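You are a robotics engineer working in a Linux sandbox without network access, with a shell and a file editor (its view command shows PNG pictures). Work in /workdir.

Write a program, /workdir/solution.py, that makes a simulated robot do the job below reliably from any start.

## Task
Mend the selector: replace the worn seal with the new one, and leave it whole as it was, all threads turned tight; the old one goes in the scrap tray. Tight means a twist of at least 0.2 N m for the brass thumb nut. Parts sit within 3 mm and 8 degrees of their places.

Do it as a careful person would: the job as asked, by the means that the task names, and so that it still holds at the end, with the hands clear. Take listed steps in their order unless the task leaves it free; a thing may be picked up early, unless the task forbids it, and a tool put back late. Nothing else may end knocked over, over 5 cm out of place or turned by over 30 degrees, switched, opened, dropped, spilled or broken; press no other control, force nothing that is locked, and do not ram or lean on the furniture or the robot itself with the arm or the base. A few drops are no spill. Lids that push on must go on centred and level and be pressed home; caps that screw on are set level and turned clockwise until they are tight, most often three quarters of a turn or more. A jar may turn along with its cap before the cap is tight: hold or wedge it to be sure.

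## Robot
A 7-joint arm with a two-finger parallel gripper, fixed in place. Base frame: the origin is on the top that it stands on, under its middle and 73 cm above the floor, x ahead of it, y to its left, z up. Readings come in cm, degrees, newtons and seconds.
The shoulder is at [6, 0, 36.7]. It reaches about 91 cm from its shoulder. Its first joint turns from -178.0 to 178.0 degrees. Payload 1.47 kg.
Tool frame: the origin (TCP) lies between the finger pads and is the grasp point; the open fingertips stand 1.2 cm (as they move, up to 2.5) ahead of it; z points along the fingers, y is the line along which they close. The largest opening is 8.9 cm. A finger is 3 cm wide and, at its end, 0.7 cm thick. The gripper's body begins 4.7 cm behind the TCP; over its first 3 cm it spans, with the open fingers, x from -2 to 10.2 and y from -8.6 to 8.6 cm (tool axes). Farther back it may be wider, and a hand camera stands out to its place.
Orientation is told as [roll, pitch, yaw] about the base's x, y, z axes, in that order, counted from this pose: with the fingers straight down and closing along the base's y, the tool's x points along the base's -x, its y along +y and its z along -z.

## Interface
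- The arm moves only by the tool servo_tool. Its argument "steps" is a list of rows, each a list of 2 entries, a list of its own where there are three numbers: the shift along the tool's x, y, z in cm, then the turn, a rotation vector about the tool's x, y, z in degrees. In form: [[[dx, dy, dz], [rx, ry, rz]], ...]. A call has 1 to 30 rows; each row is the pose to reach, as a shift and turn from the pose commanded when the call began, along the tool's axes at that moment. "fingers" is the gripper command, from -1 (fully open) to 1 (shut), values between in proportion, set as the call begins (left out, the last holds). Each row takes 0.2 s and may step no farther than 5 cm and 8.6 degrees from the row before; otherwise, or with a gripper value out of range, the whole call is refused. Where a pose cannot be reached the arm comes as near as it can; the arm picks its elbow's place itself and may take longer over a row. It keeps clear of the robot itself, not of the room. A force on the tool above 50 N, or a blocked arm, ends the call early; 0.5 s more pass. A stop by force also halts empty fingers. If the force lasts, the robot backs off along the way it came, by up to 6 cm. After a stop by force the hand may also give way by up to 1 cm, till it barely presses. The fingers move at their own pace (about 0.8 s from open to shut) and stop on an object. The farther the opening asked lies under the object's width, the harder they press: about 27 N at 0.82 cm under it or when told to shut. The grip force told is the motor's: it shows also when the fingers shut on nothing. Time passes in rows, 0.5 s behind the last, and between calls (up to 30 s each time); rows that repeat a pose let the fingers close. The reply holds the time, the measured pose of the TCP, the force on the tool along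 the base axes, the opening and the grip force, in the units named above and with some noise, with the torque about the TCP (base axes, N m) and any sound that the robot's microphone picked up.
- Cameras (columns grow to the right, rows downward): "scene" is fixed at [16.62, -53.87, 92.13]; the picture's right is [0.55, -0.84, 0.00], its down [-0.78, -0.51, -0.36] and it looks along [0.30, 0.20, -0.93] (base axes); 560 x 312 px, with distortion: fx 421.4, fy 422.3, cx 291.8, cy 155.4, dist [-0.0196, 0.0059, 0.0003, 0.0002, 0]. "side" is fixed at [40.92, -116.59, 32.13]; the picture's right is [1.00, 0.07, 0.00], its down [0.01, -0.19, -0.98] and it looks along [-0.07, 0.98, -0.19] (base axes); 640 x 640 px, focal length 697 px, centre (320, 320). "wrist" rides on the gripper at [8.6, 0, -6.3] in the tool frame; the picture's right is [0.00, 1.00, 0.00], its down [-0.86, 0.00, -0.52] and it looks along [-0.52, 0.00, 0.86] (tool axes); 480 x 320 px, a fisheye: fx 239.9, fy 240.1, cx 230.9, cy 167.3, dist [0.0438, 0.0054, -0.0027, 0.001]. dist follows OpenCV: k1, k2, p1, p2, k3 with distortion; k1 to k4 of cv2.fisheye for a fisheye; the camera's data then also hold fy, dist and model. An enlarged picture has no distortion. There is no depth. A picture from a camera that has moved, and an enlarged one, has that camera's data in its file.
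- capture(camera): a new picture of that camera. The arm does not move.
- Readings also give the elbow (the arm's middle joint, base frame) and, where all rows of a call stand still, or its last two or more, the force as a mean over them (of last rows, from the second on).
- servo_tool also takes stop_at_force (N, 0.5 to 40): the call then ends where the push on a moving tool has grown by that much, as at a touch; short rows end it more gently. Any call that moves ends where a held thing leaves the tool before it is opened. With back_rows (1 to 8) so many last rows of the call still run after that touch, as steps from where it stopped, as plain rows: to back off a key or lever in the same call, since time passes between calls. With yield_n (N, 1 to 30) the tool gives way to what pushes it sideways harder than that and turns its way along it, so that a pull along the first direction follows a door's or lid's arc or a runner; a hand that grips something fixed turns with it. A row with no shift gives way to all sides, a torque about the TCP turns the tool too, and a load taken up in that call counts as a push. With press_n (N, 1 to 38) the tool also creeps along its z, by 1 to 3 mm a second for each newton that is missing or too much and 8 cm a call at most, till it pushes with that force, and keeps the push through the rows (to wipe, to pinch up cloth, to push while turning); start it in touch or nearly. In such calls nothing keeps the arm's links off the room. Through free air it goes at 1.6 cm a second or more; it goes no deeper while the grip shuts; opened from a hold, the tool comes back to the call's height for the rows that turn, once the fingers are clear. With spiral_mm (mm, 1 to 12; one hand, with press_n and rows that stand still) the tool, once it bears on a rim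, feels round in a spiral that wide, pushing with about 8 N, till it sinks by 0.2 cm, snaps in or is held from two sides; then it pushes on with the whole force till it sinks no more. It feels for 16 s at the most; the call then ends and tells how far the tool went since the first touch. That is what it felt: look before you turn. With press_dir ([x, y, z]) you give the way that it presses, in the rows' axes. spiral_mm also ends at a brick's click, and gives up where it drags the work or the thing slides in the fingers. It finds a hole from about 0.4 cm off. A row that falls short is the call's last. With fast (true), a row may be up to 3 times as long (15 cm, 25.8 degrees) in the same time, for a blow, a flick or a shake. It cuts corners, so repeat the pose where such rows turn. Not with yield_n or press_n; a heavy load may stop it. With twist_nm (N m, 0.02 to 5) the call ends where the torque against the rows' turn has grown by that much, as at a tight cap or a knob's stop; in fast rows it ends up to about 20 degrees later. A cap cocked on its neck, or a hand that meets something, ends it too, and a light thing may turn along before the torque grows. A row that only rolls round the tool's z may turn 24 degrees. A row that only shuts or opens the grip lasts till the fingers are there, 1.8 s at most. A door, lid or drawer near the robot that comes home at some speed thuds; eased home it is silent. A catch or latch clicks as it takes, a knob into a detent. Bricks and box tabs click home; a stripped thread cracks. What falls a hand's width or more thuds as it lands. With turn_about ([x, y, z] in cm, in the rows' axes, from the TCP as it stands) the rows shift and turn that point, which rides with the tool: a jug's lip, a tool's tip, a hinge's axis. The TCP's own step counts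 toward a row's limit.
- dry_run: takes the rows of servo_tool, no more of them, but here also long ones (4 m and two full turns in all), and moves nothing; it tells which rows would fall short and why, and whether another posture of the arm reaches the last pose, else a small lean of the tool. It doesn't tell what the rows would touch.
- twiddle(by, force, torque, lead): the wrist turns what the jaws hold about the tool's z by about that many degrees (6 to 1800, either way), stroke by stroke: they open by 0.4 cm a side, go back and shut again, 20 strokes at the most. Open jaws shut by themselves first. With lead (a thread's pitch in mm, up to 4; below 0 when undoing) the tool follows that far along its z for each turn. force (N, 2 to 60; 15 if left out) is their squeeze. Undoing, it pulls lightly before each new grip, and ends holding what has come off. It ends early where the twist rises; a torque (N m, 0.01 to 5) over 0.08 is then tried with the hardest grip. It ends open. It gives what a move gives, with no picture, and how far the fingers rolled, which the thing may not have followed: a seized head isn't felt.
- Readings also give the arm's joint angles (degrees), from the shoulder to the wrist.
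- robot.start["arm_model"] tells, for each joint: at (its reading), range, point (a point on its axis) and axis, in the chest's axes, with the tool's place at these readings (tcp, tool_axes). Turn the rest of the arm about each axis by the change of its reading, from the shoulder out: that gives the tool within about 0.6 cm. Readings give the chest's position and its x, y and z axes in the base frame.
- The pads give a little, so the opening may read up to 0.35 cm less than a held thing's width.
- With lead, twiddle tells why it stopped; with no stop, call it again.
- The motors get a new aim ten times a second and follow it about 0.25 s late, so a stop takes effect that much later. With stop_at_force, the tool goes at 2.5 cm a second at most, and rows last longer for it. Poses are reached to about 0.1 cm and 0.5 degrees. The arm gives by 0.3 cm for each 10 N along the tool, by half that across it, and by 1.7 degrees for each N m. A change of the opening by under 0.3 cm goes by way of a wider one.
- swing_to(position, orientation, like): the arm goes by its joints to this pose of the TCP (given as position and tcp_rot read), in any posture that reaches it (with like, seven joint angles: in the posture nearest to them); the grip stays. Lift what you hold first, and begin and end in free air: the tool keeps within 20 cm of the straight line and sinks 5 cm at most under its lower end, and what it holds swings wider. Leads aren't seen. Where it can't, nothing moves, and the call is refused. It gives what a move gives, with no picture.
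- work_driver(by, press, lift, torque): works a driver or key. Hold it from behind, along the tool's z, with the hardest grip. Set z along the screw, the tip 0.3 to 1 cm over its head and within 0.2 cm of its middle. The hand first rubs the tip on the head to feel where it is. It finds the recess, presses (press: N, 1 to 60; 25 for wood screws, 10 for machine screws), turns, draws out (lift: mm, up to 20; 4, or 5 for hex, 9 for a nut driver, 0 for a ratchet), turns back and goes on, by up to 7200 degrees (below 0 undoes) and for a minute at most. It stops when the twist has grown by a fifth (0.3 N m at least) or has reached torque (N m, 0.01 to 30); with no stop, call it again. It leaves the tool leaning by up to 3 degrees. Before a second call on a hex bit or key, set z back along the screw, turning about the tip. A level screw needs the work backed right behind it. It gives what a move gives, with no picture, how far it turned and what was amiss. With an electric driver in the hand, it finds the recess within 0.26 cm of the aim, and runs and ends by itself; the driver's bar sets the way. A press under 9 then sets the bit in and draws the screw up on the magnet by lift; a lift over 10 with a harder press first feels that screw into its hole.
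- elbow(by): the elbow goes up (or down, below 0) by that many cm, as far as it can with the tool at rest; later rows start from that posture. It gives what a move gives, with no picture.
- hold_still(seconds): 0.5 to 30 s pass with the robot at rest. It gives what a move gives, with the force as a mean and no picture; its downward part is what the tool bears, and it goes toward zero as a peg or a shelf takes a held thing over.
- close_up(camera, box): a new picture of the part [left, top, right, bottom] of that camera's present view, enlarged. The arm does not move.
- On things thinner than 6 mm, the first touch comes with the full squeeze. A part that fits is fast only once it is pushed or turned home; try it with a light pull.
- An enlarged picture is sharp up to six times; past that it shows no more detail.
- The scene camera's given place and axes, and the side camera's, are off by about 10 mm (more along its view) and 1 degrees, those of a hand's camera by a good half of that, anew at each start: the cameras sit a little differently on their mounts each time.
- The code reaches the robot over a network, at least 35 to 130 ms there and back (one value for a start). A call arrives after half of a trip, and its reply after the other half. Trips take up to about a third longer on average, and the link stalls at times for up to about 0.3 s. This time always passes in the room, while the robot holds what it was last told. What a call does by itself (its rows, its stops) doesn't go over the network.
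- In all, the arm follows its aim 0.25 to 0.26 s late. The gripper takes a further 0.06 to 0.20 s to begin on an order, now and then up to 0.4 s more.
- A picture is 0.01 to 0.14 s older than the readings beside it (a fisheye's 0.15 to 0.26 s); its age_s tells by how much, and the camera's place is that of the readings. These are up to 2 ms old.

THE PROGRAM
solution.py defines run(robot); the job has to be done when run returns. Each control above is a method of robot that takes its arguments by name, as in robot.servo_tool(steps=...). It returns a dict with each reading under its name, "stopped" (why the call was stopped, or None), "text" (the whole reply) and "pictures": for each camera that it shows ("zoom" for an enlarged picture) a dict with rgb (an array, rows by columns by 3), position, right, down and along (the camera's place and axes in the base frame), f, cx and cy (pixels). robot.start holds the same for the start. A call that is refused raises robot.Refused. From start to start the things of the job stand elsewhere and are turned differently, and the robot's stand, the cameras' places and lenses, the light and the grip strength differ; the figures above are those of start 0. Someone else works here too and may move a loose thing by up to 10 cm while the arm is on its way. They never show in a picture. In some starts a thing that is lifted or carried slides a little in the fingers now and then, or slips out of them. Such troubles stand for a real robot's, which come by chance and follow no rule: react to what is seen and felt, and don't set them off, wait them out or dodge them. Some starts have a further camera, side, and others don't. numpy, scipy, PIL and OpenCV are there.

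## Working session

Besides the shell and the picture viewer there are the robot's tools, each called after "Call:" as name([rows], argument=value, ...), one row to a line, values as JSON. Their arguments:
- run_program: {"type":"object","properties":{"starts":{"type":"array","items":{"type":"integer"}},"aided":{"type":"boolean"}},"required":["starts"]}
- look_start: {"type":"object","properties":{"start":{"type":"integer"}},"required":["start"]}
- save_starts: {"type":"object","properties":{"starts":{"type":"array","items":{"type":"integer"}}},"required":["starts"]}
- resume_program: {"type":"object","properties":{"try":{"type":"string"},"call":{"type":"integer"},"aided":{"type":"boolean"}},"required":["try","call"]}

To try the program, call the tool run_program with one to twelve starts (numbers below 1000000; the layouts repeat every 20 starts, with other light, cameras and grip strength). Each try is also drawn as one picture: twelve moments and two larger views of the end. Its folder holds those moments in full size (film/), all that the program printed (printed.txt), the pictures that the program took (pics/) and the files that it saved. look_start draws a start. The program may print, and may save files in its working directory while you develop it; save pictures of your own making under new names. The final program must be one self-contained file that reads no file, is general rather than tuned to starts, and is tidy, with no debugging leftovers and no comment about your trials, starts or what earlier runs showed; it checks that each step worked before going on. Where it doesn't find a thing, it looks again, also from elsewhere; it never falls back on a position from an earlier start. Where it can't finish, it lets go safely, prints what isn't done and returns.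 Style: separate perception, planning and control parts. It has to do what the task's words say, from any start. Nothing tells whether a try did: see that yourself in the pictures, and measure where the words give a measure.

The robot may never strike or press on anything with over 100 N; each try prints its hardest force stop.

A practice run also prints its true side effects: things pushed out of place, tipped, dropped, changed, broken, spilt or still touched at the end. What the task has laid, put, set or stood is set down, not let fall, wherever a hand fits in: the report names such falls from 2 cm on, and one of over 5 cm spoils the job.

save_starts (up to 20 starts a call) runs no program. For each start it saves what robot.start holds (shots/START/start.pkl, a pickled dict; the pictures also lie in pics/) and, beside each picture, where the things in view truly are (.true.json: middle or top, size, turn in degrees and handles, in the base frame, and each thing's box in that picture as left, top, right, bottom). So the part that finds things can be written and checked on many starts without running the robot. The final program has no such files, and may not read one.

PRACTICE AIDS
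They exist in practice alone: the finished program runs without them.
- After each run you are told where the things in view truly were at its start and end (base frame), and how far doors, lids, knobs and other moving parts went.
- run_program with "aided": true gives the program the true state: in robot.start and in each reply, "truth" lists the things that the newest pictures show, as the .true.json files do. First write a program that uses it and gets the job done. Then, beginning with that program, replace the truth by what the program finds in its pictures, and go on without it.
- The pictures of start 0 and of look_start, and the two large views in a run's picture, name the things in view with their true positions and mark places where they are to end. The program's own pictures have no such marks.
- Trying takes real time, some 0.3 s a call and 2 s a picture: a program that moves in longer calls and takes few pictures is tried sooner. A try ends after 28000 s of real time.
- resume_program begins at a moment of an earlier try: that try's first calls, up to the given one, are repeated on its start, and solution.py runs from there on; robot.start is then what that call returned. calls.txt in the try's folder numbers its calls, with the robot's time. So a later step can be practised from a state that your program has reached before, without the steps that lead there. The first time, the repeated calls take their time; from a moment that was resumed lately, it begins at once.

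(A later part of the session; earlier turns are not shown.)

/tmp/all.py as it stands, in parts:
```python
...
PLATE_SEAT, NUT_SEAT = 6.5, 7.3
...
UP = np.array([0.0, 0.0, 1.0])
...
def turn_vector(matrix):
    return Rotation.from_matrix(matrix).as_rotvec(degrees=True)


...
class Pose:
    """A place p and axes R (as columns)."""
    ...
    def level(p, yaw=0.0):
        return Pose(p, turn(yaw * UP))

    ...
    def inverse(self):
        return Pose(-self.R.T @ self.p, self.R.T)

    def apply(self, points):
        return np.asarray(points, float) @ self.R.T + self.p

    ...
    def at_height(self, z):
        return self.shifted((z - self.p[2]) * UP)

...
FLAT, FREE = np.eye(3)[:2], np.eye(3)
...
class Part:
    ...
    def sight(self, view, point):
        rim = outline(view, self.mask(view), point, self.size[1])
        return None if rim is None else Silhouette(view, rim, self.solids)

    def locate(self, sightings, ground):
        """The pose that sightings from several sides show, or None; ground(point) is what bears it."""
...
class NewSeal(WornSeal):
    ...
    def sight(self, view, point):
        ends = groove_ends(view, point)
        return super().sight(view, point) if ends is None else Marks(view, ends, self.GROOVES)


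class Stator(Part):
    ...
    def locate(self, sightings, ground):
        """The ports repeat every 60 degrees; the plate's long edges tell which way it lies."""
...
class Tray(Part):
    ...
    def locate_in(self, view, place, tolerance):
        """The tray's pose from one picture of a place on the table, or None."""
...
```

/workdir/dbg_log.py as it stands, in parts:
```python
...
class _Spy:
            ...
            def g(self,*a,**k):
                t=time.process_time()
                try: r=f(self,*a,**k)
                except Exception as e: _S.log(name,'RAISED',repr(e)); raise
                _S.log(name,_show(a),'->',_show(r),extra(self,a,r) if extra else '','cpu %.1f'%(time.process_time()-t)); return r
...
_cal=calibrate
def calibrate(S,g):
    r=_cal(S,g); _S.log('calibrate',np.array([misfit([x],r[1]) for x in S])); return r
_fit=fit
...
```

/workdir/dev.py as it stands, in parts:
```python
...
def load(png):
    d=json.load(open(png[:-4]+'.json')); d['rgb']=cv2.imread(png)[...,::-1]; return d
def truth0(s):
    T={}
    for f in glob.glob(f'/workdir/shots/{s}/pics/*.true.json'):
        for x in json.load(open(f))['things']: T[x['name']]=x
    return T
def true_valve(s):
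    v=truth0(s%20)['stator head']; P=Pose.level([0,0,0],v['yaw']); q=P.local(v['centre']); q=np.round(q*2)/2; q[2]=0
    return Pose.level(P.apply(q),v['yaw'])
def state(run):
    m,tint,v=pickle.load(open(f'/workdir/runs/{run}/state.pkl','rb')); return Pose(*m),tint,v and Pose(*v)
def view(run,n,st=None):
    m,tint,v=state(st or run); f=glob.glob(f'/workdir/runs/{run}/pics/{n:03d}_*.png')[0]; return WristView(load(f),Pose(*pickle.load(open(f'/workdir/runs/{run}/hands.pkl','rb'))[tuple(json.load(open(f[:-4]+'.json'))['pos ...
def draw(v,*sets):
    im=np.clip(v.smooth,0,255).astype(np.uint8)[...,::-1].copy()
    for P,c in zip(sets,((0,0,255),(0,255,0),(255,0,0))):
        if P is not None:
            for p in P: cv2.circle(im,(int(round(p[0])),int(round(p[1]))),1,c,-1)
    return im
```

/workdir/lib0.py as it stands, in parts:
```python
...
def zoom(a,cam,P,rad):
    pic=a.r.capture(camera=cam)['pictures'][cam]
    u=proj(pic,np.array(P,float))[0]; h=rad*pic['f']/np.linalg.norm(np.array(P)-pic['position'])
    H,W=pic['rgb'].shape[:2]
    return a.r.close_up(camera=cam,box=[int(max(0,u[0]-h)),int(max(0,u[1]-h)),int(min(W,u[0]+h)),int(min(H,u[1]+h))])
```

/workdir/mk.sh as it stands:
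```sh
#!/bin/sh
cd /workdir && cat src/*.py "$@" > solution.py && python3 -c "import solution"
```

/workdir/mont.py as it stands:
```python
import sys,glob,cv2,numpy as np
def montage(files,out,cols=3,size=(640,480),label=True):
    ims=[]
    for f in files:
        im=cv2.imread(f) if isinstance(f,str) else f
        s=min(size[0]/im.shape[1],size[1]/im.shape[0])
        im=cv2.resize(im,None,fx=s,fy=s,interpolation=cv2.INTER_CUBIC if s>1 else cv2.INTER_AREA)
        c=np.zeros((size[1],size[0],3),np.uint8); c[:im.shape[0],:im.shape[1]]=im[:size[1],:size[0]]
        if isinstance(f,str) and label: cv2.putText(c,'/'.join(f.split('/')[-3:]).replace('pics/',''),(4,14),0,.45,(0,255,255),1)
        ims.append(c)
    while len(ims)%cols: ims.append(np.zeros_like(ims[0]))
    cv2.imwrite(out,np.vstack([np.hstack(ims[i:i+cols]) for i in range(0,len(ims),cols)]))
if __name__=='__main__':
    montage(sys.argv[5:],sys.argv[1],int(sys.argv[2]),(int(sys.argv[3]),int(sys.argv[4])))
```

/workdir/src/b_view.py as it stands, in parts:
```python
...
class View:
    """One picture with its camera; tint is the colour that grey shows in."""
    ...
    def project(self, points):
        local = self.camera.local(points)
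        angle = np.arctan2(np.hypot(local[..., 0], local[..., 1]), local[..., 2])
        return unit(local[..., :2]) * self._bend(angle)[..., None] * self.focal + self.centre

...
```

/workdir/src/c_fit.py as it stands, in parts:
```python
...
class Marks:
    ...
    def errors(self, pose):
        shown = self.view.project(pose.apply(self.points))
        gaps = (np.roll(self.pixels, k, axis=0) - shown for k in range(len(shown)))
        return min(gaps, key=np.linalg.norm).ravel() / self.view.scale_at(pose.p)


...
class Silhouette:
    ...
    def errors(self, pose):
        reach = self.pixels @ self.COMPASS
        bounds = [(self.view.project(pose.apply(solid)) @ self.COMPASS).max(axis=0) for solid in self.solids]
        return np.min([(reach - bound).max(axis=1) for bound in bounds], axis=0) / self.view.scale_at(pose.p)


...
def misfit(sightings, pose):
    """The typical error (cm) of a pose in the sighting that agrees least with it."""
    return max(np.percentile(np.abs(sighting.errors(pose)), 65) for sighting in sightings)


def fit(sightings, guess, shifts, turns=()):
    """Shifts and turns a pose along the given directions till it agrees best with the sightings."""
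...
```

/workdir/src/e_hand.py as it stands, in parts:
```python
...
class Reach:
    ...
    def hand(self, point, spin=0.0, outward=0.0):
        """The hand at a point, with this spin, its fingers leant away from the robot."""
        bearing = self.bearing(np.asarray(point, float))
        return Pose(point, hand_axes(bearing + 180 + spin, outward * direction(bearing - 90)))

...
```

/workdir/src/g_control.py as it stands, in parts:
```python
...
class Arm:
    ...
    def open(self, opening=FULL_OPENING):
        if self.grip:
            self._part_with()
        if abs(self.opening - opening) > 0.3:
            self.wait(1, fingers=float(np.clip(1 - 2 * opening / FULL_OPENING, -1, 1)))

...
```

```bash
cd /workdir && cat src/g_control.py
```

```text
# ============================================================================
# Control
# ============================================================================

class Arm:
    """Moves the hand in the base frame and notices when a held part is gone."""

    def __init__(self, robot, reach):
        self.robot, self.reach = robot, reach
        self.reply = robot.start
        self.aim, self.fixes = self.hand, 1
        self.grip = None
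        self.at_rest = True

    @property
    def hand(self):
        rotation = Rotation.from_euler("xyz", self.reply["tcp_rot"], degrees=True)
        return Pose(self.reply["position"], rotation.as_matrix() @ hand_axes(0))

    @property
    def opening(self):
        return self.reply["finger_gap"]

    @property
    def squeezing(self):
        return self.reply["gripper_force"] > 5

    @property
    def force(self):
        return np.array(self.reply.get("mean force", self.reply["wrist_force"]), float)

    def _check_grip(self):
        if self.grip and self.opening < self.grip.part.waist[0] - 0.6:
            raise Trouble(f"the {self._part_with().name} slipped out of the fingers")

    def _part_with(self):
        grip, self.grip = self.grip, None
        grip.part.pose = self.hand @ grip.pose
        return grip.part

    def _servo(self, rows, **options):
        """Runs rows; tells whether all of them were reached."""
        self.reply = self.robot.servo_tool(steps=np.asarray(rows, float).tolist(), **options)
        self.at_rest = False
        goal = self.aim @ Pose(rows[-1][0], turn(rows[-1][1]))
        whole = not self.reply["stopped"] and "out of reach" not in self.reply["text"]
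        if whole and "press_n" not in options:
            self.aim = goal
        elif "stop_at_force" in options and "on the row's line" in self.reply["text"]:
            way = unit(goal.p - self.aim.p)
            self.aim = self.aim.shifted(way * np.dot(self.hand.p - self.aim.p, way))
        else:
            self.aim, self.fixes = self.hand, 1
        self._check_grip()
        return whole

    def follow(self, poses, **options):
        """Goes through poses that are a row apart; tells whether it got to the last."""
        poses = list(poses)
        while poses:
            rows = []
            while poses and len(rows) < 30 and (not rows or np.linalg.norm(rows[-1][1]) < 165):
                step = self.aim.inverse() @ poses.pop(0)
                rows.append([step.p, turn_vector(step.R)])
            if not self._servo(rows, **options):
                return False
        return True

    def _line(self, start, goal, step, eased=False):
        way, angle = self.reach.between(start, goal, self.reply["joint angles"][6] if start is self.aim else 0)
        rows = max(np.linalg.norm(goal.p - start.p) / step, angle / 8)
        speeds = np.ones(int(rows) + 1)
        if eased and rows > 0.3:
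            speeds = np.convolve(speeds, np.ones(3))
        return [way(t) for t in np.cumsum(speeds) / speeds.sum()]

    def move(self, *waypoints):
        """Goes through free air, gently if it carries something."""
        legs = zip([self.aim, *waypoints], waypoints)
        step = 1.6 if self.grip else 3.0
        if not self.follow(pose for start, goal in legs for pose in self._line(start, goal, step, eased=True)):
            raise Trouble(f"a move fell short ({self.reply['stopped'] or 'out of reach'})")

    def settle(self, seconds=1.0):
        """Comes to rest in free air."""
        self.reply = self.robot.hold_still(seconds=seconds)
        self.at_rest = True
        # Rows count from the commanded pose, which is not told: it is taken as the mean of the readings.
        error = self.aim.inverse() @ self.hand
        self.fixes = min(self.fixes + 1, 8)
        self.aim = self.aim @ Pose(error.p / self.fixes, turn(turn_vector(error.R) / self.fixes))
        self._check_grip()

    def feel(self, goal, force=3.0, step=0.15):
        """Goes straight toward goal till it meets this force; tells whether it did."""
        return not self.follow(self._line(self.aim, goal, step), stop_at_force=force)

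    def wait(self, rows=3, **options):
        return self._servo(np.zeros((rows, 2, 3)), **options)

    def open(self, opening=FULL_OPENING):
        if self.grip:
            self._part_with()
        if abs(self.opening - opening) > 0.3:
            self.wait(1, fingers=float(np.clip(1 - 2 * opening / FULL_OPENING, -1, 1)))

    def shut_on(self, part):
        """Shuts the fingers; tells whether they stopped at the part's width."""
        self.wait(1, fingers=1.0)
        return -0.45 < self.opening - part.waist[0] < 0.25

    def screw(self, angle, pitch=THREAD_PITCH, step=23.0, **options):
        """Rolls clockwise by angle along a thread; tells whether it got all the way."""
        count = int(abs(angle) / step) + 1
        rows = [[[0, 0, pitch * a / 360], [0, 0, a]] for a in np.linspace(0, angle, count + 1)[1:]]
        return self._servo(rows, **options)

    def tug(self):
        """Pulls lightly upward and goes back; tells whether what the fingers hold is fast."""
        home, fast = self.aim, False
        for lift in (0.2, 0.4):
            if not fast:
                self.follow([home.shifted(lift * UP)] * 4)
                fast = self.force[2] < -2.8
        self.follow([home])
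        return fast

    def twist(self, torque):
        """Turns the thing between the fingers clockwise; tells whether the torque was reached."""
        self.reply = self.robot.twiddle(by=170, force=60, torque=torque, lead=10 * THREAD_PITCH)
        self.aim, self.fixes, self.at_rest = self.hand, 1, False
        return "rose to the torque" in (self.reply["stopped"] or "")


class Eyes:
    """Takes pictures; the wrist camera's come with corrected pose and colours."""

    def __init__(self, robot, arm):
        self.robot, self.arm = robot, arm
        self.finder = View(robot.start["pictures"]["wrist"])
        self.mount, self.tint = arm.hand.inverse() @ self.finder.camera, 1.0

    def corrected(self, picture, hand=None):
        return WristView(picture, hand or self.arm.hand, self.mount, self.tint)

    def fixed(self):
        """Pictures of the cameras that stand in the room."""
        for camera in self.robot.start["pictures"]:
            if camera != "wrist":
                yield View(self.robot.capture(camera=camera)["pictures"][camera])

    def wide(self):
        if not self.arm.at_rest:
            self.arm.settle()
        return self.corrected(self.robot.capture(camera="wrist")["pictures"]["wrist"])

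    def close(self, point, radius):
        """An enlarged wrist picture of what lies within radius of a point."""
        if not self.arm.at_rest:
            self.arm.settle()
        finder = self.finder
        finder.camera = self.arm.hand @ self.mount
        half = np.clip(radius * finder.scale_at(point), 40, 155)
        middle = np.clip(finder.project(point), half, finder.size - half)
        box = [int(edge) for edge in (*(middle - half), *(middle + half))]
        return self.corrected(self.robot.close_up(camera="wrist", box=box)["pictures"]["zoom"])
```

```bash
cd /workdir && cat src/h_job.py
```

```text
# ============================================================================
# The job
# ============================================================================

class Scout:
    """Takes the camera to where it can see, and keeps the poses of the things up to date."""
    OVERVIEW_HEIGHT = 32.0
    CALIBRATION_POSES = ((100, 0, 15), (50, 7, 13), (0, 2, 20), (-20, -1, 13), (-60, 7, 13), (-120, 0, 15),
                         (-90, 4, 18), (20, 5, 15), (75, 3, 17))    # spin, way back from the ports, height

    def __init__(self, arm, eyes, reach):
        self.arm, self.eyes, self.reach = arm, eyes, reach
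        self.world = self.planner = None

    def travel(self, goal):
        self.arm.move(*self.planner.route(self.arm.aim, goal, self.arm.opening, self.arm.grip))

    def overviews(self, point):
        """Wide pictures all round from high over a point."""
        arm = self.arm
        arm.move(arm.aim.at_height(max(arm.aim.p[2], self.OVERVIEW_HEIGHT)))
        for spin in np.copysign(120, self.reach.spin(arm.aim)) * np.array([1, 0, -1]):
            arm.move(self.reach.hand(point, spin).at_height(self.OVERVIEW_HEIGHT))
            yield self.eyes.wide()

    def _valve_hints(self):
        for view in self.eyes.fixed():
            yield from sight_valves(view)
        side = np.copysign(1, self.arm.aim.p[1])
        for bearing in side * np.array([80, 40, 0, -40, -80]):
            for view in list(self.overviews(50 * direction(bearing))):
                yield from sight_valves(view)

    def _calibrate(self, stator, valve):
        """Measures the wrist camera's mount and the seated stator; tells whether that worked."""
        guess, sightings = valve.at_height(PLATE_SEAT), []
        for spin, back, height in self.CALIBRATION_POSES:
            self.arm.move(self.reach.hand(valve.p + height * UP, spin) @ Pose([-back, 0, 0]))
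            seen = stator.sight(self.eyes.close(guess.apply(STATOR_HEIGHT * UP), 4.5), guess.apply(UP))
            sightings += [seen] if seen else []
            if len(sightings) >= 6:
                mount, pose = calibrate(sightings, self.eyes.mount, guess)
                if sum(misfit([seen], pose) < 0.04 for seen in sightings) >= 5:
                    self.eyes.mount, stator.pose = mount, pose
                    return True
        return False

    def survey(self, stator, tray, others):
        """Finds the valve, calibrates the camera on it and maps the table."""
        self.arm.open()
        for hint in self._valve_hints():
            if not self.reach.allows(self.reach.hand(hint.p + 20 * UP)):
                continue
            views = list(self.overviews(hint.p - 2 * unit(hint.p)))
            valves = [valve for view in views for valve in sight_valves(view) if flat_distance(valve.p, hint.p) < 12]
            if not valves:
                continue
            valve = Pose.level(np.median([valve.p for valve in valves], axis=0), valves[0].yaw)
            self.eyes.tint = self.eyes.tint * table_tint(views, valve)
            if self._calibrate(stator, valve):
                break
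        else:
            raise Trouble("the valve was not found")
        views = [self.eyes.corrected(view.picture, view.hand) for view in views]
        trays = (tray.locate_in(view, place, 0.2) for view in views for place in tray.glimpses(view, 0))
        tray.pose = next(filter(None, trays), None)
        self.world = World(stator.pose.at_height(0), [stator, tray, *others], views)
        self.planner = Planner(self.reach, self.world)

    def _places(self, part, view):
        """Places on the table or the valve where a wide picture may show the part, nearest first."""
        world, places = self.world, []
        for z in (0.0, BODY_SIZE[2], NUT_SEAT):
            places += [place for place in part.glimpses(view, z)
                       if world.room(place) > -1 and abs(world.ground(place, part) - z) < 1.6]
        last = world.valve.p if part.pose is None else part.pose.p
        places = [place for place in places if not self._taken(part, place)]
        return sorted(places, key=lambda place: flat_distance(place, last) + 4 * max(place[2] - last[2], 0))

    def _taken(self, part, place):
        return any(type(other) is type(part) and other is not part and flat_distance(other.middle, place) < 1.5
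                   for other in self.world.things)

    def _examine(self, part, point, spin):
        """Looks closely at a point from two sides; tells whether the part was measured there."""
        try:
            lookouts = self.planner.lookouts(point, spin, FULL_OPENING, part)
        except Trouble:
            return False
        sightings = []
        for hand in lookouts:
            self.travel(hand)
            self.arm.open()
            seen = part.sight(self.eyes.close(point, max(4.5, 0.42 * part.size[0])), point)
            if seen is None:
                return False
            sightings.append(seen)
            point = seen.view.on_level(seen.pixels.mean(axis=0), point[2])
        pose = part.locate(sightings, lambda place: self.world.ground(place, part))
        if pose is None or self._taken(part, pose.apply(part.size[2] / 2 * UP)):
            return False
        part.pose = pose
        return True

    def _wide_views(self):
        """Ever wider looks: from here, from over the valve, from the room, from round the valve."""
        yield self.eyes.wide()
        for offset in ((0, 0, 0), None, (-18, -8, 0), (-18, 14, 0), (0, -14, 0)):
            point = self.world.valve.apply(offset or (-18, -8, 0))
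            if self.reach.allows(self.reach.hand(point).at_height(self.OVERVIEW_HEIGHT)):
                self.travel(self.reach.hand(point).at_height(self.OVERVIEW_HEIGHT))
                yield from list(self.overviews(point) if offset else self.eyes.fixed())

    def find(self, part):
        """Measures the part where it was last seen, or else searches for it."""
        spin = float(np.clip(self.reach.spin(self.arm.aim), -45, 30))
        if part.pose is not None and self._examine(part, part.middle, spin):
            return
        visited = []
        for view in self._wide_views():
            for place in self._places(part, view)[:4]:
                visits = sum(flat_distance(place, earlier) < 2.5 for earlier in visited)
                visited.append(place)
                if visits < 3 and self._examine(part, place, (-75, 45, -15)[visits]):
                    return
        raise Lost(f"the {part.name} was not found")

    def find_tray(self, tray):
        for view in self._wide_views():
            for place in self._places(tray, view)[:2]:
                self.travel(self.planner.lookouts(place + 5 * UP, 0, self.arm.opening, tray)[0])
                pose = tray.locate_in(self.eyes.close(place, 10), place, tray.tolerance)
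                if pose is not None:
                    tray.pose = pose
                    return
        raise Lost(f"the {tray.name} was not found")

    def glance_round(self, busy):
        """Takes rough note of where the other things on the table lie now."""
        self.travel(self.reach.hand(self.world.valve.p).at_height(20))
        views = list(self.overviews(self.world.valve.apply([-2, 0, 0])))
        for thing in self.world.things:
            if thing is not busy and thing.pose is not None and thing.pose.p[2] < 0.25:
                places = [place for view in views for place in self._places(thing, view) if place[2] < 3]
                shift = min((place - thing.middle for place in places), key=np.linalg.norm, default=0 * UP)
                if 1.0 < np.linalg.norm(shift) < 12:
                    thing.pose = thing.pose.shifted(shift)

    def confirm(self, part):
        """Looks at the part from where the hand is; tells whether it still lies as it was seen."""
        seen = part.sight(self.eyes.close(part.middle, 3.0), part.middle)
        if seen is None:
            return False
        pose = fit([seen], part.pose, FLAT, UP)
        if flat_distance(pose.p, part.pose.p) > 0.4 or misfit([seen], pose) > 1.5 * part.tolerance:
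            return False
        part.pose = pose
        return True

    def check_grip(self):
        """Looks at the held part and takes note if it has slid; tells whether it was seen."""
        self.arm.settle()
        grip, hand = self.arm.grip, self.arm.hand
        part = grip.part
        part.pose = hand @ (grip.shown or grip.pose)
        seen = part.sight(self.eyes.close(part.middle, 3.0), part.middle)
        if seen is None:
            return False
        pose = fit([seen], part.pose, FREE, [hand.R[:, 1], part.pose.axis][:1 + isinstance(seen, Marks)])
        if misfit([seen], pose) > 1.5 * part.tolerance:
            return False
        shown = hand.inverse() @ pose
        if grip.shown is None:
            grip.shown = shown
        elif np.mean(np.abs(seen.errors(part.pose) - seen.errors(pose))) > 0.015:
            grip.pose, grip.shown = shown @ grip.shown.inverse() @ grip.pose, shown
        return True


class Handler:
    """Picks parts up, sets them down and turns the nuts."""
    STROKE = 290.0
    HOVER = 1.2

    def __init__(self, arm, scout):
        self.arm, self.scout = arm, scout
        self.reach, self.planner = scout.reach, scout.planner

    def rise(self, by):
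        self.arm.move(self.arm.aim.shifted(by * UP))

    def _descend(self, hand):
        """Lowers the open fingers to a grasp, by feel for the last stretch."""
        self.arm.move(hand.shifted(1.7 * UP))
        if self.arm.feel(hand, force=4.0, step=0.25):
            if self.arm.hand.p[2] > hand.p[2] + 0.3:
                raise Blocked("the fingers met something")
            self.rise(0.15)

    def _take_hold(self, part):
        """Notes how the part sits between the shut fingers, which centre it."""
        self.scout.confirm(part)
        pose = self.arm.hand.inverse() @ part.pose
        self.arm.grip = Grip(part, pose.shifted([0, -pose.apply(part.size[2] / 2 * UP)[1], 0]))
        self.scout.check_grip()

    def pick(self, part):
        arm = self.arm
        if arm.grip:
            return
        hand, middle = self.planner.grasp(part, arm.aim), part.middle
        arm.open(part.waist[0] + JAW_PLAY)
        self.scout.travel(hand.shifted(3.5 * UP))
        if not self.scout.confirm(part):
            raise Trouble(f"the {part.name} is not where it was seen")
        self._descend(hand.shifted(part.middle - middle))
        if not arm.shut_on(part):
            raise Trouble(f"the fingers missed the {part.name}")
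        self._take_hold(part)
        if arm.feel(arm.aim.shifted(2.4 * UP), force=15.0, step=0.3):
            arm.open(part.waist[0] + JAW_PLAY)
            raise Trouble(f"the {part.name} does not come up")

    def _bring(self, hand_for, hover):
        """Carries the held part over its goal; hand_for() is the hand there, for the grip as it is."""
        self.scout.travel(hand_for().shifted(hover * UP))
        for _ in range(3):
            before = self.arm.grip.pose
            self.scout.check_grip()
            if self.arm.grip.pose is before:
                break
            self.scout.travel(hand_for().shifted(hover * UP))
        return self.arm.aim.shifted(-hover * UP)

    def _touch_down(self, hand, force=3.0):
        """Lowers the held part till it touches; tells how far over the goal that was."""
        if not self.arm.feel(hand.shifted(-0.9 * UP), force):
            raise Trouble(f"nothing was felt under the {self.arm.grip.part.name}")
        return self.arm.hand.p[2] - hand.p[2]

    def let_go(self):
        self.arm.open(self.arm.grip.part.waist[0] + JAW_PLAY)
        self.rise(3.5)

    def park(self):
        arm = self.arm
        hand = self._bring(lambda: self.planner.parking(arm.grip, arm.aim), self.HOVER)
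        if self._touch_down(hand) > 0.65:
            raise Blocked(f"something lies where the {arm.grip.part.name} was to go")
        self.let_go()

    def lay_in(self, tray):
        arm, scout = self.arm, self.scout
        for _ in range(3):
            hand = self._bring(lambda: self.planner.scrapping(arm.grip, tray, arm.aim), 7.0)
            pose = tray.locate_in(scout.eyes.wide(), tray.middle, 0.2)
            if pose is not None and flat_distance(pose.p, tray.pose.p) < 0.6:
                break
            scout.find_tray(tray)
        else:
            raise Trouble("the tray does not stay where it was seen")
        arm.move(hand.shifted(3.2 * UP))
        if self._touch_down(hand.shifted(-0.2 * UP)) > 0.9:
            raise Trouble("the hand met the tray's rim")
        self.let_go()

    def _press_home(self, hand, play):
        """Lowers the held part into its seat, feeling round for it if it lands on a rim."""
        if self._touch_down(hand, force=7.0) > play:
            self.arm.wait(press_n=6, spiral_mm=3)
            if self.arm.hand.p[2] > hand.p[2] + play:
                raise BadGrip(f"the {self.arm.grip.part.name} did not go into its seat")

    def seat(self, seats, hover):
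        """Puts the held part into one of these equivalent poses."""
        def hand_for():
            hand = self.planner.seating(self.arm.grip, seats, self.arm.aim)
            if hand is None or self.arm.grip.slant > 6 or self.arm.grip.overlap < 0.3:
                raise BadGrip(f"the {self.arm.grip.part.name} is not held straight")
            return hand

        self._press_home(self._bring(hand_for, hover), 0.3)
        self.let_go()

    def _over_nut(self, nut, stud, spin):
        """Brings the open fingers round a nut that is on its stud."""
        hand = self.reach.hand(stud, spin).at_height(nut.pose.p[2] + 0.3 + fingertip(2 * NUT_RADIUS))
        self.arm.open(2 * NUT_RADIUS + JAW_PLAY)
        self.scout.travel(hand.shifted(3.5 * UP))
        self.arm.settle()
        self._descend(hand)

    def _regrip(self, nut, stud, roll):
        """Opens, rolls back for the next stroke and shuts again."""
        arm = self.arm
        arm.open(2 * NUT_RADIUS + 1.0)
        arm.screw(roll, pitch=0)
        arm.settle(0.5)
        arm.move(self.reach.hand(stud, self.reach.spin(arm.aim)).at_height(arm.aim.p[2]))
        self._grip_nut(nut)

    def _grip_nut(self, nut):
        if not self.arm.shut_on(nut):
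            raise Trouble(f"the fingers missed the {nut.name}")

    def unscrew(self, nut, stud):
        arm = self.arm
        self._over_nut(nut, stud, -self.STROKE / 2)
        self._grip_nut(nut)
        height = arm.aim.p[2]
        for _ in range(12):
            if not arm.screw(-self.STROKE):
                raise Trouble(f"the {nut.name} does not turn")
            if not arm.tug():
                break
            self._regrip(nut, stud, self.STROKE)
        else:
            raise Trouble(f"the {nut.name} does not come off")
        nut.pose = Pose(stud).at_height(nut.pose.p[2] + arm.aim.p[2] - height)
        self._take_hold(nut)
        if arm.feel(arm.aim.shifted(1.2 * UP), force=5.0):
            arm.open(2 * NUT_RADIUS + 1.0)
            raise Trouble(f"the {nut.name} still hangs on its thread")

    def start_nut(self, nut, stud):
        """Sets the held nut on its stud and turns it with a light push till the thread has taken."""
        arm = self.arm

        def hand_for():
            grip = arm.grip
            if grip.slant > 4 or abs(grip.pose.p[0]) > 0.3 or grip.overlap < 0.4:
                raise BadGrip(f"the {nut.name} is not held straight")
            hand = self.reach.hand(stud, self.STROKE / 2).at_height(NUT_SEAT + THREAD_LENGTH)
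            return hand @ Pose(-grip.pose.p)

        self._press_home(self._bring(hand_for, 1.6), 0.28)
        for _ in range(2):
            pivot = arm.hand.local(stud + STUD_TOP * UP)
            arm.screw(self.STROKE / 2, pitch=0, step=8, press_n=3, turn_about=pivot.tolist())
        for _ in range(2):
            if arm.tug():
                return
            self._regrip(nut, stud, -self.STROKE)
            arm.screw(self.STROKE, pitch=0, step=10, press_n=3)
        if not arm.tug():
            raise Trouble(f"the thread of the {nut.name} did not take")

    def run_down(self, nut, stud):
        """Turns a nut on its stud clockwise till it meets resistance."""
        arm = self.arm
        self._over_nut(nut, stud, self.STROKE / 2)
        self._grip_nut(nut)
        for _ in range(12):
            if not arm.screw(self.STROKE, twist_nm=0.1):
                break
            self._regrip(nut, stud, -self.STROKE)
        arm.open(2 * NUT_RADIUS + JAW_PLAY)
        self.rise(3.5)

    def tighten(self, nut, stud):
        """Tells whether the nut was twisted hard enough; a weak grip may slip at the higher torque."""
        self._over_nut(nut, stud, 60)
        tight = any(self.arm.twist(torque) for torque in TIGHTENING_TORQUES)
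        self.rise(3.5)
        return tight


class Job:
    """The steps of the repair in their order; each is repeated till it is seen to be done."""
    TRIES = 10

    def __init__(self, robot):
        reach = Reach(robot.start)
        self.refused = robot.Refused
        self.arm = Arm(robot, reach)
        self.scout = Scout(self.arm, Eyes(robot, self.arm), reach)
        self.world = self.handler = None
        self.nuts = [Nut("near nut"), Nut("far nut")]
        self.stator, self.tray = Stator("stator head"), Tray("scrap tray")
        self.worn, self.new = WornSeal("worn seal"), NewSeal("new seal")

    def steps(self):
        return [("find the valve, the new seal and the tray", self.look_round),
                ("take the near nut off", lambda: self.take_off_nut(0)),
                ("take the far nut off", lambda: self.take_off_nut(1)),
                ("lift the stator head off", self.take_off_stator),
                ("put the worn seal in the scrap tray", self.scrap_worn_seal),
                ("fit the new seal", self.fit_new_seal),
                ("put the stator head back", self.fit_stator),
                ("screw the near nut on", lambda: self.fit_nut(0)),
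                ("screw the far nut on", lambda: self.fit_nut(1)),
                ("tighten the near nut", lambda: self.tighten_nut(0)),
                ("tighten the far nut", lambda: self.tighten_nut(1))]

    def look_round(self):
        self.scout.survey(self.stator, self.tray, [*self.nuts, self.worn, self.new])
        self.world, self.handler = self.scout.world, Handler(self.arm, self.scout)
        self.worn.pose = self.world.valve.at_height(ROTOR_TOP)
        for nut, stud in zip(self.nuts, self.world.studs):
            nut.pose = Pose(stud).at_height(NUT_SEAT)
        self.scout.find(self.new)
        self.scout.find_tray(self.tray)

    def achieve(self, part, done, act):
        """Acts on a part till it is seen to lie as wanted."""
        trouble = Trouble(f"the {part.name} does not stay in its place")
        for _ in range(self.TRIES):
            try:
                self.recover(trouble, part)
                trouble = Trouble(f"the {part.name} does not stay in its place")
                if not self.arm.grip:
                    self.scout.find(part)
                    if done():
                        return
                act()
            except Lost:
                raise
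            except (Trouble, self.refused) as error:
                print(f"{error}; trying again")
                trouble = error
                self.back_off()
        raise trouble

    def back_off(self):
        if not self.arm.grip:
            self.arm.open(max(self.arm.opening + JAW_PLAY, 4.0) if self.arm.squeezing else self.arm.opening)
        self.arm.feel(self.arm.aim.shifted(3.5 * UP), force=20.0, step=0.5)

    def recover(self, trouble, part):
        if isinstance(trouble, Blocked):
            self.scout.glance_round(part)
        if isinstance(trouble, BadGrip) and self.arm.grip:
            self.handler.park()

    @staticmethod
    def stands_aside(part):
        return part.pose.p[2] < 0.25 and part.pose.tilt < 5

    @staticmethod
    def on_stud(nut, stud):
        return flat_distance(nut.pose.p, stud) < 0.3 and NUT_SEAT - 0.3 < nut.pose.p[2] < STUD_TOP

    def seated(self, part, height):
        error = self.world.valve.at_height(height).inverse() @ part.pose
        return np.linalg.norm(error.p) < 0.22 and error.tilt < 3 and abs(wrap(error.yaw, 180)) < 6

    def take_off_nut(self, index):
        nut, stud = self.nuts[index], self.world.studs[index]

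        def act():
            if not self.arm.grip and self.on_stud(nut, stud):
                self.handler.unscrew(nut, stud)
            self.handler.pick(nut)
            self.handler.park()

        self.achieve(nut, lambda: self.stands_aside(nut), act)

    def take_off_stator(self):
        def act():
            self.handler.pick(self.stator)
            self.handler.park()

        self.achieve(self.stator, lambda: self.stands_aside(self.stator), act)

    def scrap_worn_seal(self):
        def act():
            self.handler.pick(self.worn)
            self.handler.lay_in(self.tray)

        self.achieve(self.worn, lambda: self.tray.holds(self.worn), act)

    def fit_new_seal(self):
        seat = self.world.valve.at_height(ROTOR_TOP)

        def act():
            self.handler.pick(self.new)
            self.handler.seat([seat, seat @ Pose.level(0 * UP, 180)], KEY_TOP - ROTOR_TOP + 1.0)

        self.achieve(self.new, lambda: self.seated(self.new, ROTOR_TOP), act)

    def fit_stator(self):
        def act():
            self.handler.pick(self.stator)
            self.handler.seat([self.world.valve.at_height(PLATE_SEAT)], STUD_TOP - PLATE_SEAT + 1.0)

        self.achieve(self.stator, lambda: self.seated(self.stator, PLATE_SEAT), act)

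    def fit_nut(self, index):
        nut, stud = self.nuts[index], self.world.studs[index]

        def act():
            if self.arm.grip or not self.on_stud(nut, stud):
                self.handler.pick(nut)
                self.handler.start_nut(nut, stud)
                self.arm.open(2 * NUT_RADIUS + JAW_PLAY)
            self.handler.run_down(nut, stud)

        self.achieve(nut, lambda: self.on_stud(nut, stud) and nut.pose.p[2] < NUT_SEAT + 0.2, act)

    def tighten_nut(self, index):
        if not self.handler.tighten(self.nuts[index], self.world.studs[index]):
            raise Trouble(f"the {self.nuts[index].name} did not come tight")

    def withdraw(self):
        """Sets down what is still held and takes the hand clear."""
        try:
            if self.arm.grip:
                self.handler.park()
        except Trouble:
            if self.arm.grip:
                self.arm.feel(self.arm.aim.at_height(2.0))
        self.arm.open(self.arm.opening + JAW_PLAY)
        self.arm.feel(self.arm.aim.at_height(max(self.arm.aim.p[2], 20.0)), force=10.0, step=0.5)


def run(robot):
    job = Job(robot)
    steps = job.steps()
    try:
        while steps:
            steps[0][1]()
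            steps.pop(0)
    except (Trouble, robot.Refused) as trouble:
        print(f"Stopped: {trouble}. Not done: {'; '.join(name for name, _ in steps)}.")
    job.withdraw()
```

```bash
cd /workdir && sed -i 's/^def calibrate(S,g):/def calibrate(S,m,g):/; s/r=_cal(S,g)/r=_cal(S,m,g)/' dbg_log.py && ./mk.sh dbg_log.py && cat lg.sh ll.sh ed.py dev.py
```

```text
#!/bin/sh
# lg.sh run pattern
grep -v '    \. ' /workdir/runs/$1/log.txt | grep -E "$2" | sed -E 's/ +/ /g; s/\[ /[/g; s/ cpu 0\.[0-9]//; s/ function//; s/Silhouette/Sil/g; s/ tilt 0.0//g' | cut -c1-${3:-170}
#!/bin/sh
# ll.sh run from to
awk -v a=$2 -v b=$3 '$1>=a && $1<=b' /workdir/runs/$1/log.txt | sed -E 's/-?0\.0([],])/0\1/g; s/, /,/g; s/ +/ /g; s/\[ /[/g; s/ cpu 0\.[0-9]//; s/ function//; s/Silhouette/Sil/g; s/ tilt 0.0//g; s/; the commanded pose is now the measured one//; s/ \{\}//; s/stopped in //' | cut -c1-${4:-200}
def edit(name,*pairs):
    import glob
    f=glob.glob(f'/workdir/src/{name}_*.py')[0] if len(name)==1 else name; s=open(f).read()
    for a,b in zip(pairs[::2],pairs[1::2]):
        if isinstance(a,tuple):
            i=s.index(a[0]); j=s.index(a[1],i+1) if a[1] else len(s); s=s[:i]+b+s[j:]
        else:
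            assert s.count(a)==1,(s.count(a),a); s=s.replace(a,b)
    open(f,'w').write(s)
import glob,json,pickle,os,sys
import numpy as np
np.set_printoptions(precision=3,suppress=True,linewidth=200)
def source(): return ''.join(open(f).read() for f in sorted(glob.glob('/workdir/src/*.py')))
open('/tmp/all.py','w').write(source())
exec(compile(source(),'/tmp/all.py','exec'),globals())
from mont import montage
def load(png):
    d=json.load(open(png[:-4]+'.json')); d['rgb']=cv2.imread(png)[...,::-1]; return d
def truth0(s):
    T={}
    for f in glob.glob(f'/workdir/shots/{s}/pics/*.true.json'):
        for x in json.load(open(f))['things']: T[x['name']]=x
    return T
def true_valve(s):
    v=truth0(s%20)['stator head']; P=Pose.level([0,0,0],v['yaw']); q=P.local(v['centre']); q=np.round(q*2)/2; q[2]=0
    return Pose.level(P.apply(q),v['yaw'])
def state(run):
    m,tint,v=pickle.load(open(f'/workdir/runs/{run}/state.pkl','rb')); return Pose(*m),tint,v and Pose(*v)
def view(run,n,st=None):
    m,tint,v=state(st or run); f=glob.glob(f'/workdir/runs/{run}/pics/{n:03d}_*.png')[0]; return WristView(load(f),Pose(*pickle.load(open(f'/workdir/runs/{run}/hands.pkl','rb'))[tuple(json.load(open(f[:-4]+'.json'))['position'])]),m,tint)
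def draw(v,*sets):
    im=np.clip(v.smooth,0,255).astype(np.uint8)[...,::-1].copy()
    for P,c in zip(sets,((0,0,255),(0,255,0),(255,0,0))):
        if P is not None:
            for p in P: cv2.circle(im,(int(round(p[0])),int(round(p[1]))),1,c,-1)
    return im
```

Call:
run_program(starts=[2,4])

```text
start 2: the program ran to its end; ended at 142 s after 86 calls; force stops 0; side effects: none; picture: runs/017_start2/film.png
truly, at the start (base frame, cm): new seal middle [39.9, -16.3, 0.6], turned -136.0 degrees; stator head middle [41.4, -32.2, 8.0], turned -45.0 degrees; brass thumb nut middle [37.3, -28.1, 8.1], turned -45.0 degrees; brass thumb nut middle [45.5, -36.3, 8.1], turned -45.0 degrees; worn seal middle [41.4, -32.2, 5.9], turned -45.0 degrees; scrap tray top [57.5, -37.2, 0.4], turned -48.0 degrees; scrap tray middle [57.5, -37.2, 1.4], turned -48.0 degrees
truly, at the end (base frame, cm): new seal middle [39.9, -16.3, 0.6], turned -136.0 degrees; stator head middle [41.4, -32.2, 8.0], turned -45.0 degrees; brass thumb nut middle [37.3, -28.1, 8.1], turned -45.0 degrees; brass thumb nut middle [45.5, -36.3, 8.1], turned -45.0 degrees; worn seal middle [41.4, -32.2, 5.9], turned -45.0 degrees; scrap tray top [57.5, -37.2, 0.4], turned -48.0 degrees; scrap tray middle [57.5, -37.2, 1.4], turned -48.0 degrees
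Stopped: the scrap tray was not found. Not done: find the valve, the new seal and the tray; take the near nut off; take the far nut off; lift the stator head off; put the worn seal in the scrap tray; fit the new seal; put the stator head back; screw the near nut on; screw the far nut on; tighten the near nut; tighten the far nut.

start 4: the program ran to its end; ended at 182 s after 109 calls; force stops 0; side effects: none; picture: runs/017_start4/film.png
truly, at the start (base frame, cm): new seal middle [47.7, -28.4, 0.6], turned -164.0 degrees; stator head middle [44.9, -35.7, 8.0], turned -45.0 degrees; brass thumb nut middle [40.8, -31.6, 8.1], turned -45.0 degrees; brass thumb nut middle [49.0, -39.8, 8.1], turned -45.0 degrees; worn seal middle [44.9, -35.7, 5.9], turned -45.0 degrees; scrap tray top [55.8, -47.8, 0.4], turned 47.0 degrees; leaflet middle [55.3, -11.0, 13.3], turned -36.0 degrees
truly, at the end (base frame, cm): new seal middle [47.7, -28.4, 0.6], turned -164.0 degrees; stator head middle [44.9, -35.7, 8.0], turned -45.0 degrees; brass thumb nut middle [40.8, -31.6, 8.1], turned -45.0 degrees; brass thumb nut middle [49.0, -39.8, 8.1], turned -45.0 degrees; worn seal middle [44.9, -35.7, 5.9], turned -45.0 degrees; scrap tray top [55.8, -47.8, 0.4], turned 47.0 degrees; scrap tray middle [55.8, -47.8, 1.4], turned 47.0 degrees
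Stopped: the scrap tray was not found. Not done: find the valve, the new seal and the tray; take the near nut off; take the far nut off; lift the stator head off; put the worn seal in the scrap tray; fit the new seal; put the stator head back; screw the near nut on; screw the far nut on; tighten the near nut; tighten the far nut.
```

```bash
cd /workdir && ./lg.sh 017_start2 '.' | head -40; ls runs/017_start2/pics | grep png | tr '\n' ' '
```

```text
 29 40.2 calibrate [0.013 0.007 0.005 0.006 0.005 0.024]
 29 40.2 _calibrate [stator head:P([41.374 -32.176 6.5 ] yaw -44.9) P([41.11 -32.386 0. ] yaw -44.7)] -> True (array([7.989, 0.013, -6.455]), array([-24.337, -23.974, 87.
 29 40.2 locate_in [WristView [57.402 -37.134 1.4 ] 0.200] -> None
 29 40.2 locate_in [WristView [57.402 -36.722 1.4 ] 0.200] -> None
 36 49.1 locate [[Marks Marks]] -> P([-12.198 10.225 0. ] yaw 88.6) 0.06
 36 49.1 _examine [new seal:P([-12.198 10.225 0. ] yaw 88.6) [39.817 -16.367 0.6 ] -75] -> True
 84 140.6 find_tray RAISED Lost('the scrap tray was not found')
000_scene.png 000_side.png 000_wrist.png 001_scene.png 005_wrist.png 009_wrist.png 013_wrist.png 017_zoom.png 020_zoom.png 024_zoom.png 027_zoom.png 031_zoom.png 035_zoom.png 036_wrist.png 040_zoom.png 043_zoom.png 044_wrist.png 051_wrist.png 055_wrist.png 059_wrist.png 061_scene.png 062_side.png 068_wrist.png 072_wrist.png 076_wrist.png 083_wrist.png 087_wrist.png 090_wrist.png 097_wrist.png 101_wrist.png 104_wrist.png 
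```

```bash
cd /workdir && cat > t3.py <<'E'
from dev import *
run='017_start2'
m,tint,valve=state(run)
print(m.p,tint,valve.p,valve.yaw,true_valve(2).p)
ims=[]
tray=Tray('t')
for n in (5,9,13,40,43):
    v=view(run,n)
    place=np.array([57.5,-37.2,1.4])
    seen=tray.sight(v,place)
    T=Pose.level([57.5,-37.2,0],-48)
    print(n,seen and len(seen.pixels), seen and misfit([seen],T))
    p=tray.locate_in(v,place,10)
    print(p and (p.p,p.yaw,misfit([seen],p)))
    ims.append(draw(v,seen and seen.pixels,v.project(T.apply(tray.points))))
montage(ims,'/tmp/m.png') if False else None
import inspect; print(inspect.getsource(montage))
pickle.dump(ims,open('/tmp/ims.pkl','wb'))
E
python3 t3.py
```

```text
[ 7.989  0.013 -6.455] [1.054 1.023 0.922] [ 41.374 -32.176   0.   ] -44.857759145720735 [ 41.366 -32.173   0.   ]
5 100 0.3646002582870146
(array([ 57.516, -37.307,   0.   ]), 137.09126033577337, np.float64(0.3887014742554051))
9 None None
None
13 101 0.38480204370982013
(array([ 57.815, -37.181,   0.   ]), 130.40216285580723, np.float64(0.2551367442373326))
40 None None
None
43 None None
None
def montage(files,out,cols=3,size=(640,480),label=True):
    ims=[]
    for f in files:
        im=cv2.imread(f) if isinstance(f,str) else f
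        s=min(size[0]/im.shape[1],size[1]/im.shape[0])
        im=cv2.resize(im,None,fx=s,fy=s,interpolation=cv2.INTER_CUBIC if s>1 else cv2.INTER_AREA)
        c=np.zeros((size[1],size[0],3),np.uint8); c[:im.shape[0],:im.shape[1]]=im[:size[1],:size[0]]
        if isinstance(f,str) and label: cv2.putText(c,'/'.join(f.split('/')[-3:]).replace('pics/',''),(4,14),0,.45,(0,255,255),1)
        ims.append(c)
    while len(ims)%cols: ims.append(np.zeros_like(ims[0]))
    cv2.imwrite(out,np.vstack([np.hstack(ims[i:i+cols]) for i in range(0,len(ims),cols)]))
```

```bash
cd /workdir && python3 -c "
from dev import *
montage(pickle.load(open('/tmp/ims.pkl','rb')),'/tmp/m.png',3,(520,400))"
```

```text
(no output)
```

View /tmp/m.png

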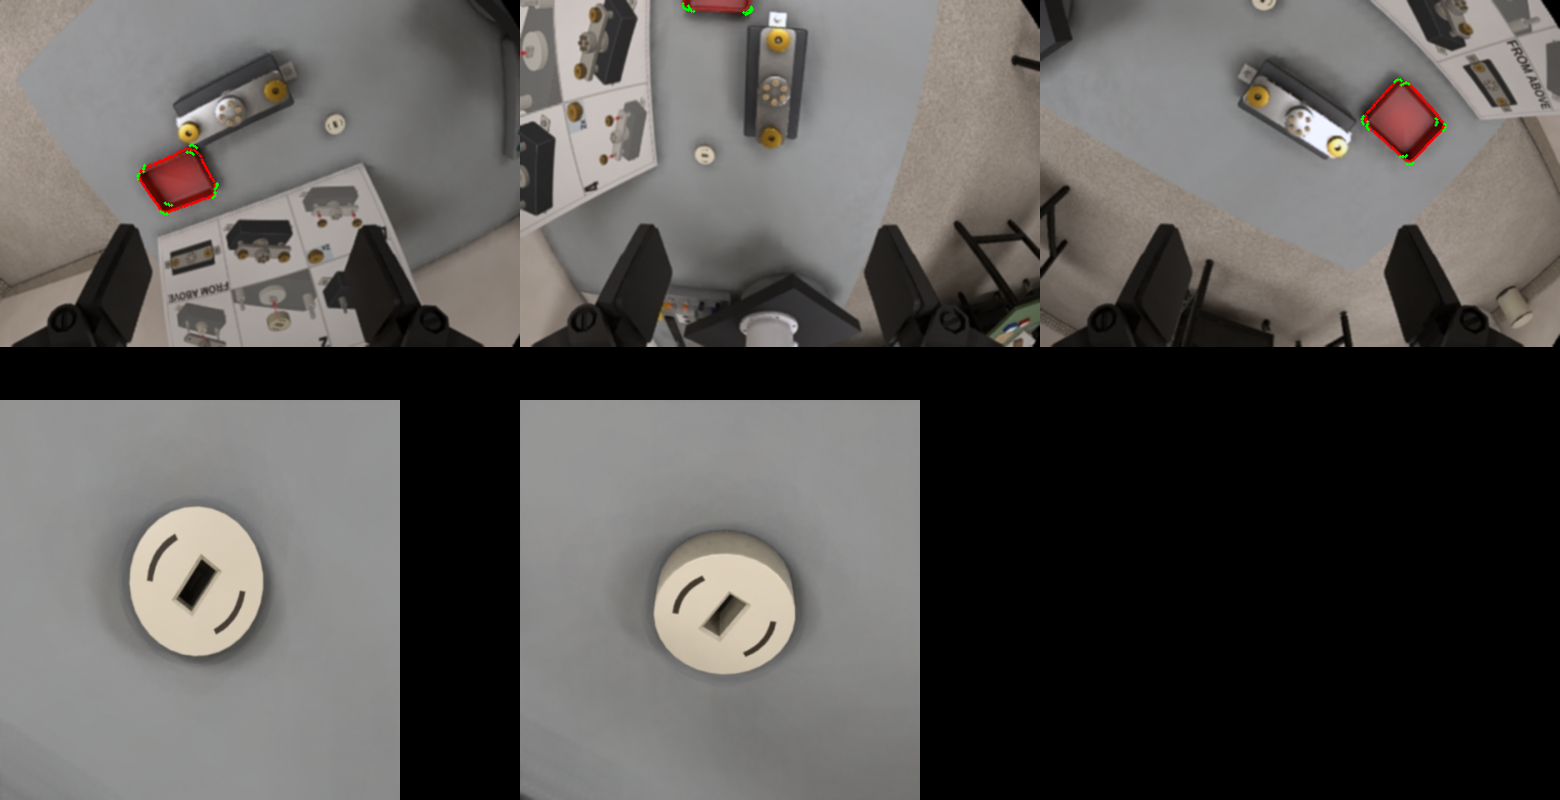

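```bash
cd /workdir && cat > t3.py <<'E'
from dev import *
import sys
for run,s in (('017_start2',2),('017_start4',4)):
    m,tint,valve=state(run)
    H=pickle.load(open(f'runs/{run}/hands.pkl','rb'))
    zs=[int(os.path.basename(f)[:3]) for f in sorted(glob.glob(f'runs/{run}/pics/*zoom.png'))]
    print(run,'mount',m.p,turn_vector(m.R),'valve',valve.p,valve.yaw,true_valve(s).p)
    for n in zs:
        v=view(run,n); g=v.hand.inverse()@View(v.picture).camera
        print(n,'given mount',g.p,turn_vector(g.R),'rel',(g.inverse()@m).p,turn_vector((g.inverse()@m).R))
    st=Stator('s'); guess=valve.at_height(PLATE_SEAT)
    S=[st.sight(view(run,n),guess.apply(UP)) for n in zs[:6]]
    print([np.round(x.errors(guess).reshape(-1,2).mean(0),3).tolist() for x in S])
    ns=NewSeal('n'); T=truth0(s)['new seal']['centre']
    S=[ns.sight(view(run,n),np.array(T)) for n in zs[6:8]]
    p=ns.locate(S,lambda p:0); f=fit(S,p,FREE,UP); print(T,p.p,f.p,misfit(S,p),misfit(S,f))
E
python3 t3.py
```

```text
017_start2 mount [ 7.989  0.013 -6.455] [-24.337 -23.974  87.284] valve [ 41.374 -32.176   0.   ] -44.857759145720735 [ 41.366 -32.173   0.   ]
17 given mount [ 8.717 -0.067 -6.385] [-24.463 -24.368  87.506] rel [0.079 0.659 0.316] [ 0.313  0.236 -0.213]
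20 given mount [ 8.636 -0.131 -6.41 ] [-24.396 -24.311  87.525] rel [0.143 0.578 0.295] [ 0.234  0.243 -0.218]
24 given mount [ 8.567 -0.11  -6.38 ] [-24.401 -24.376  87.485] rel [0.121 0.534 0.234] [ 0.281  0.271 -0.176]
27 given mount [ 8.537 -0.063 -6.425] [-24.359 -24.378  87.563] rel [0.076 0.485 0.257] [ 0.249  0.317 -0.24 ]
31 given mount [ 8.533  0.011 -6.43 ] [-24.328 -24.39   87.573] rel [0.002 0.479 0.259] [ 0.236  0.345 -0.24 ]
35 given mount [ 8.562  0.09  -6.42 ] [-24.485 -24.449  87.574] rel [-0.077  0.509  0.267] [ 0.373  0.292 -0.277]
40 given mount [ 8.507 -0.008 -6.395] [-24.371 -24.4    87.566] rel [0.02  0.475 0.216] [ 0.27   0.325 -0.243]
43 given mount [ 8.521  0.01  -6.405] [-24.338 -24.405  87.54 ] rel [0.002 0.482 0.232] [ 0.254  0.34  -0.21 ]
[[0.003, 0.013], [0.0, -0.004], [-0.002, 0.004], [-0.005, -0.004], [-0.001, 0.005], [0.004, -0.026]]
[39.9, -16.3, 0.6] [ 39.94  -16.324   0.   ] [ 39.936 -16.339   0.138] 0.06029515139297098 0.008996646330143021
017_start4 mount [ 9.391  0.642 -7.512] [-23.816 -24.54   87.834] valve [ 44.904 -35.716   0.   ] -45.06545109731126 [ 44.901 -35.709   0.   ]
17 given mount [ 8.018 -0.12  -5.396] [-24.459 -24.273  87.692] rel [ 0.766 -0.085 -2.52 ] [ 0.247 -0.58  -0.054]
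20 given mount [ 7.94  -0.045 -5.408] [-24.292 -24.339  87.626] rel [ 0.686 -0.158 -2.551] [ 0.19  -0.459  0.058]
24 given mount [ 7.909  0.037 -5.406] [-24.268 -24.374  87.606] rel [ 0.602 -0.184 -2.569] [ 0.198 -0.428  0.085]
27 given mount [ 7.904  0.027 -5.37 ] [-24.31  -24.426  87.528] rel [ 0.613 -0.166 -2.603] [ 0.263 -0.44   0.152]
31 given mount [ 8.005  0.114 -5.374] [-24.35  -24.548  87.576] rel [ 0.522 -0.077 -2.548] [ 0.362 -0.373  0.104]
35 given mount [ 8.074  0.07  -5.378] [-24.423 -24.493  87.577] rel [ 0.57  -0.02  -2.508] [ 0.373 -0.45   0.08 ]
54 given mount [ 8.011  0.083 -5.384] [-24.357 -24.537  87.554] rel [ 0.555 -0.077 -2.536] [ 0.362 -0.39   0.122]
58 given mount [ 8.052  0.094 -5.404] [-24.369 -24.523  87.572] rel [ 0.544 -0.052 -2.498] [ 0.359 -0.401  0.101]
62 given mount [ 8.046  0.021 -5.429] [-24.395 -24.558  87.599] rel [ 0.616 -0.07  -2.479] [ 0.395 -0.387  0.071]
66 given mount [ 8.039  0.032 -5.45 ] [-24.377 -24.531  87.597] rel [ 0.605 -0.088 -2.466] [ 0.367 -0.394  0.076]
70 given mount [ 7.993  0.045 -5.386] [-24.301 -24.443  87.55 ] rel [ 0.594 -0.097 -2.543] [ 0.267 -0.418  0.134]
73 given mount [ 7.986  0.085 -5.386] [-24.283 -24.468  87.54 ] rel [ 0.552 -0.103 -2.547] [ 0.272 -0.394  0.15 ]
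[[-0.002, 0.021], [-0.009, -0.007], [0.002, -0.004], [0.003, -0.006], [0.008, 0.008], [-0.002, 0.007]]Traceback (most recent call last):
  File "/workdir/t3.py", line 16, in <module>
    p=ns.locate(S,lambda p:0); f=fit(S,p,FREE,UP); print(T,p.p,f.p,misfit(S,p),misfit(S,f))
  File "/tmp/all.py", line 520, in locate
    point, landmark = triangulate(sightings), sightings[0].landmark
                      ~~~~~~~~~~~^^^^^^^^^^^
  File "/tmp/all.py", line 422, in triangulate
    rays = [sighting.view.rays(sighting.pixels.mean(axis=0)) for sighting in sightings]
            ^^^^^^^^^^^^^
AttributeError: 'NoneType' object has no attribute 'view'
```

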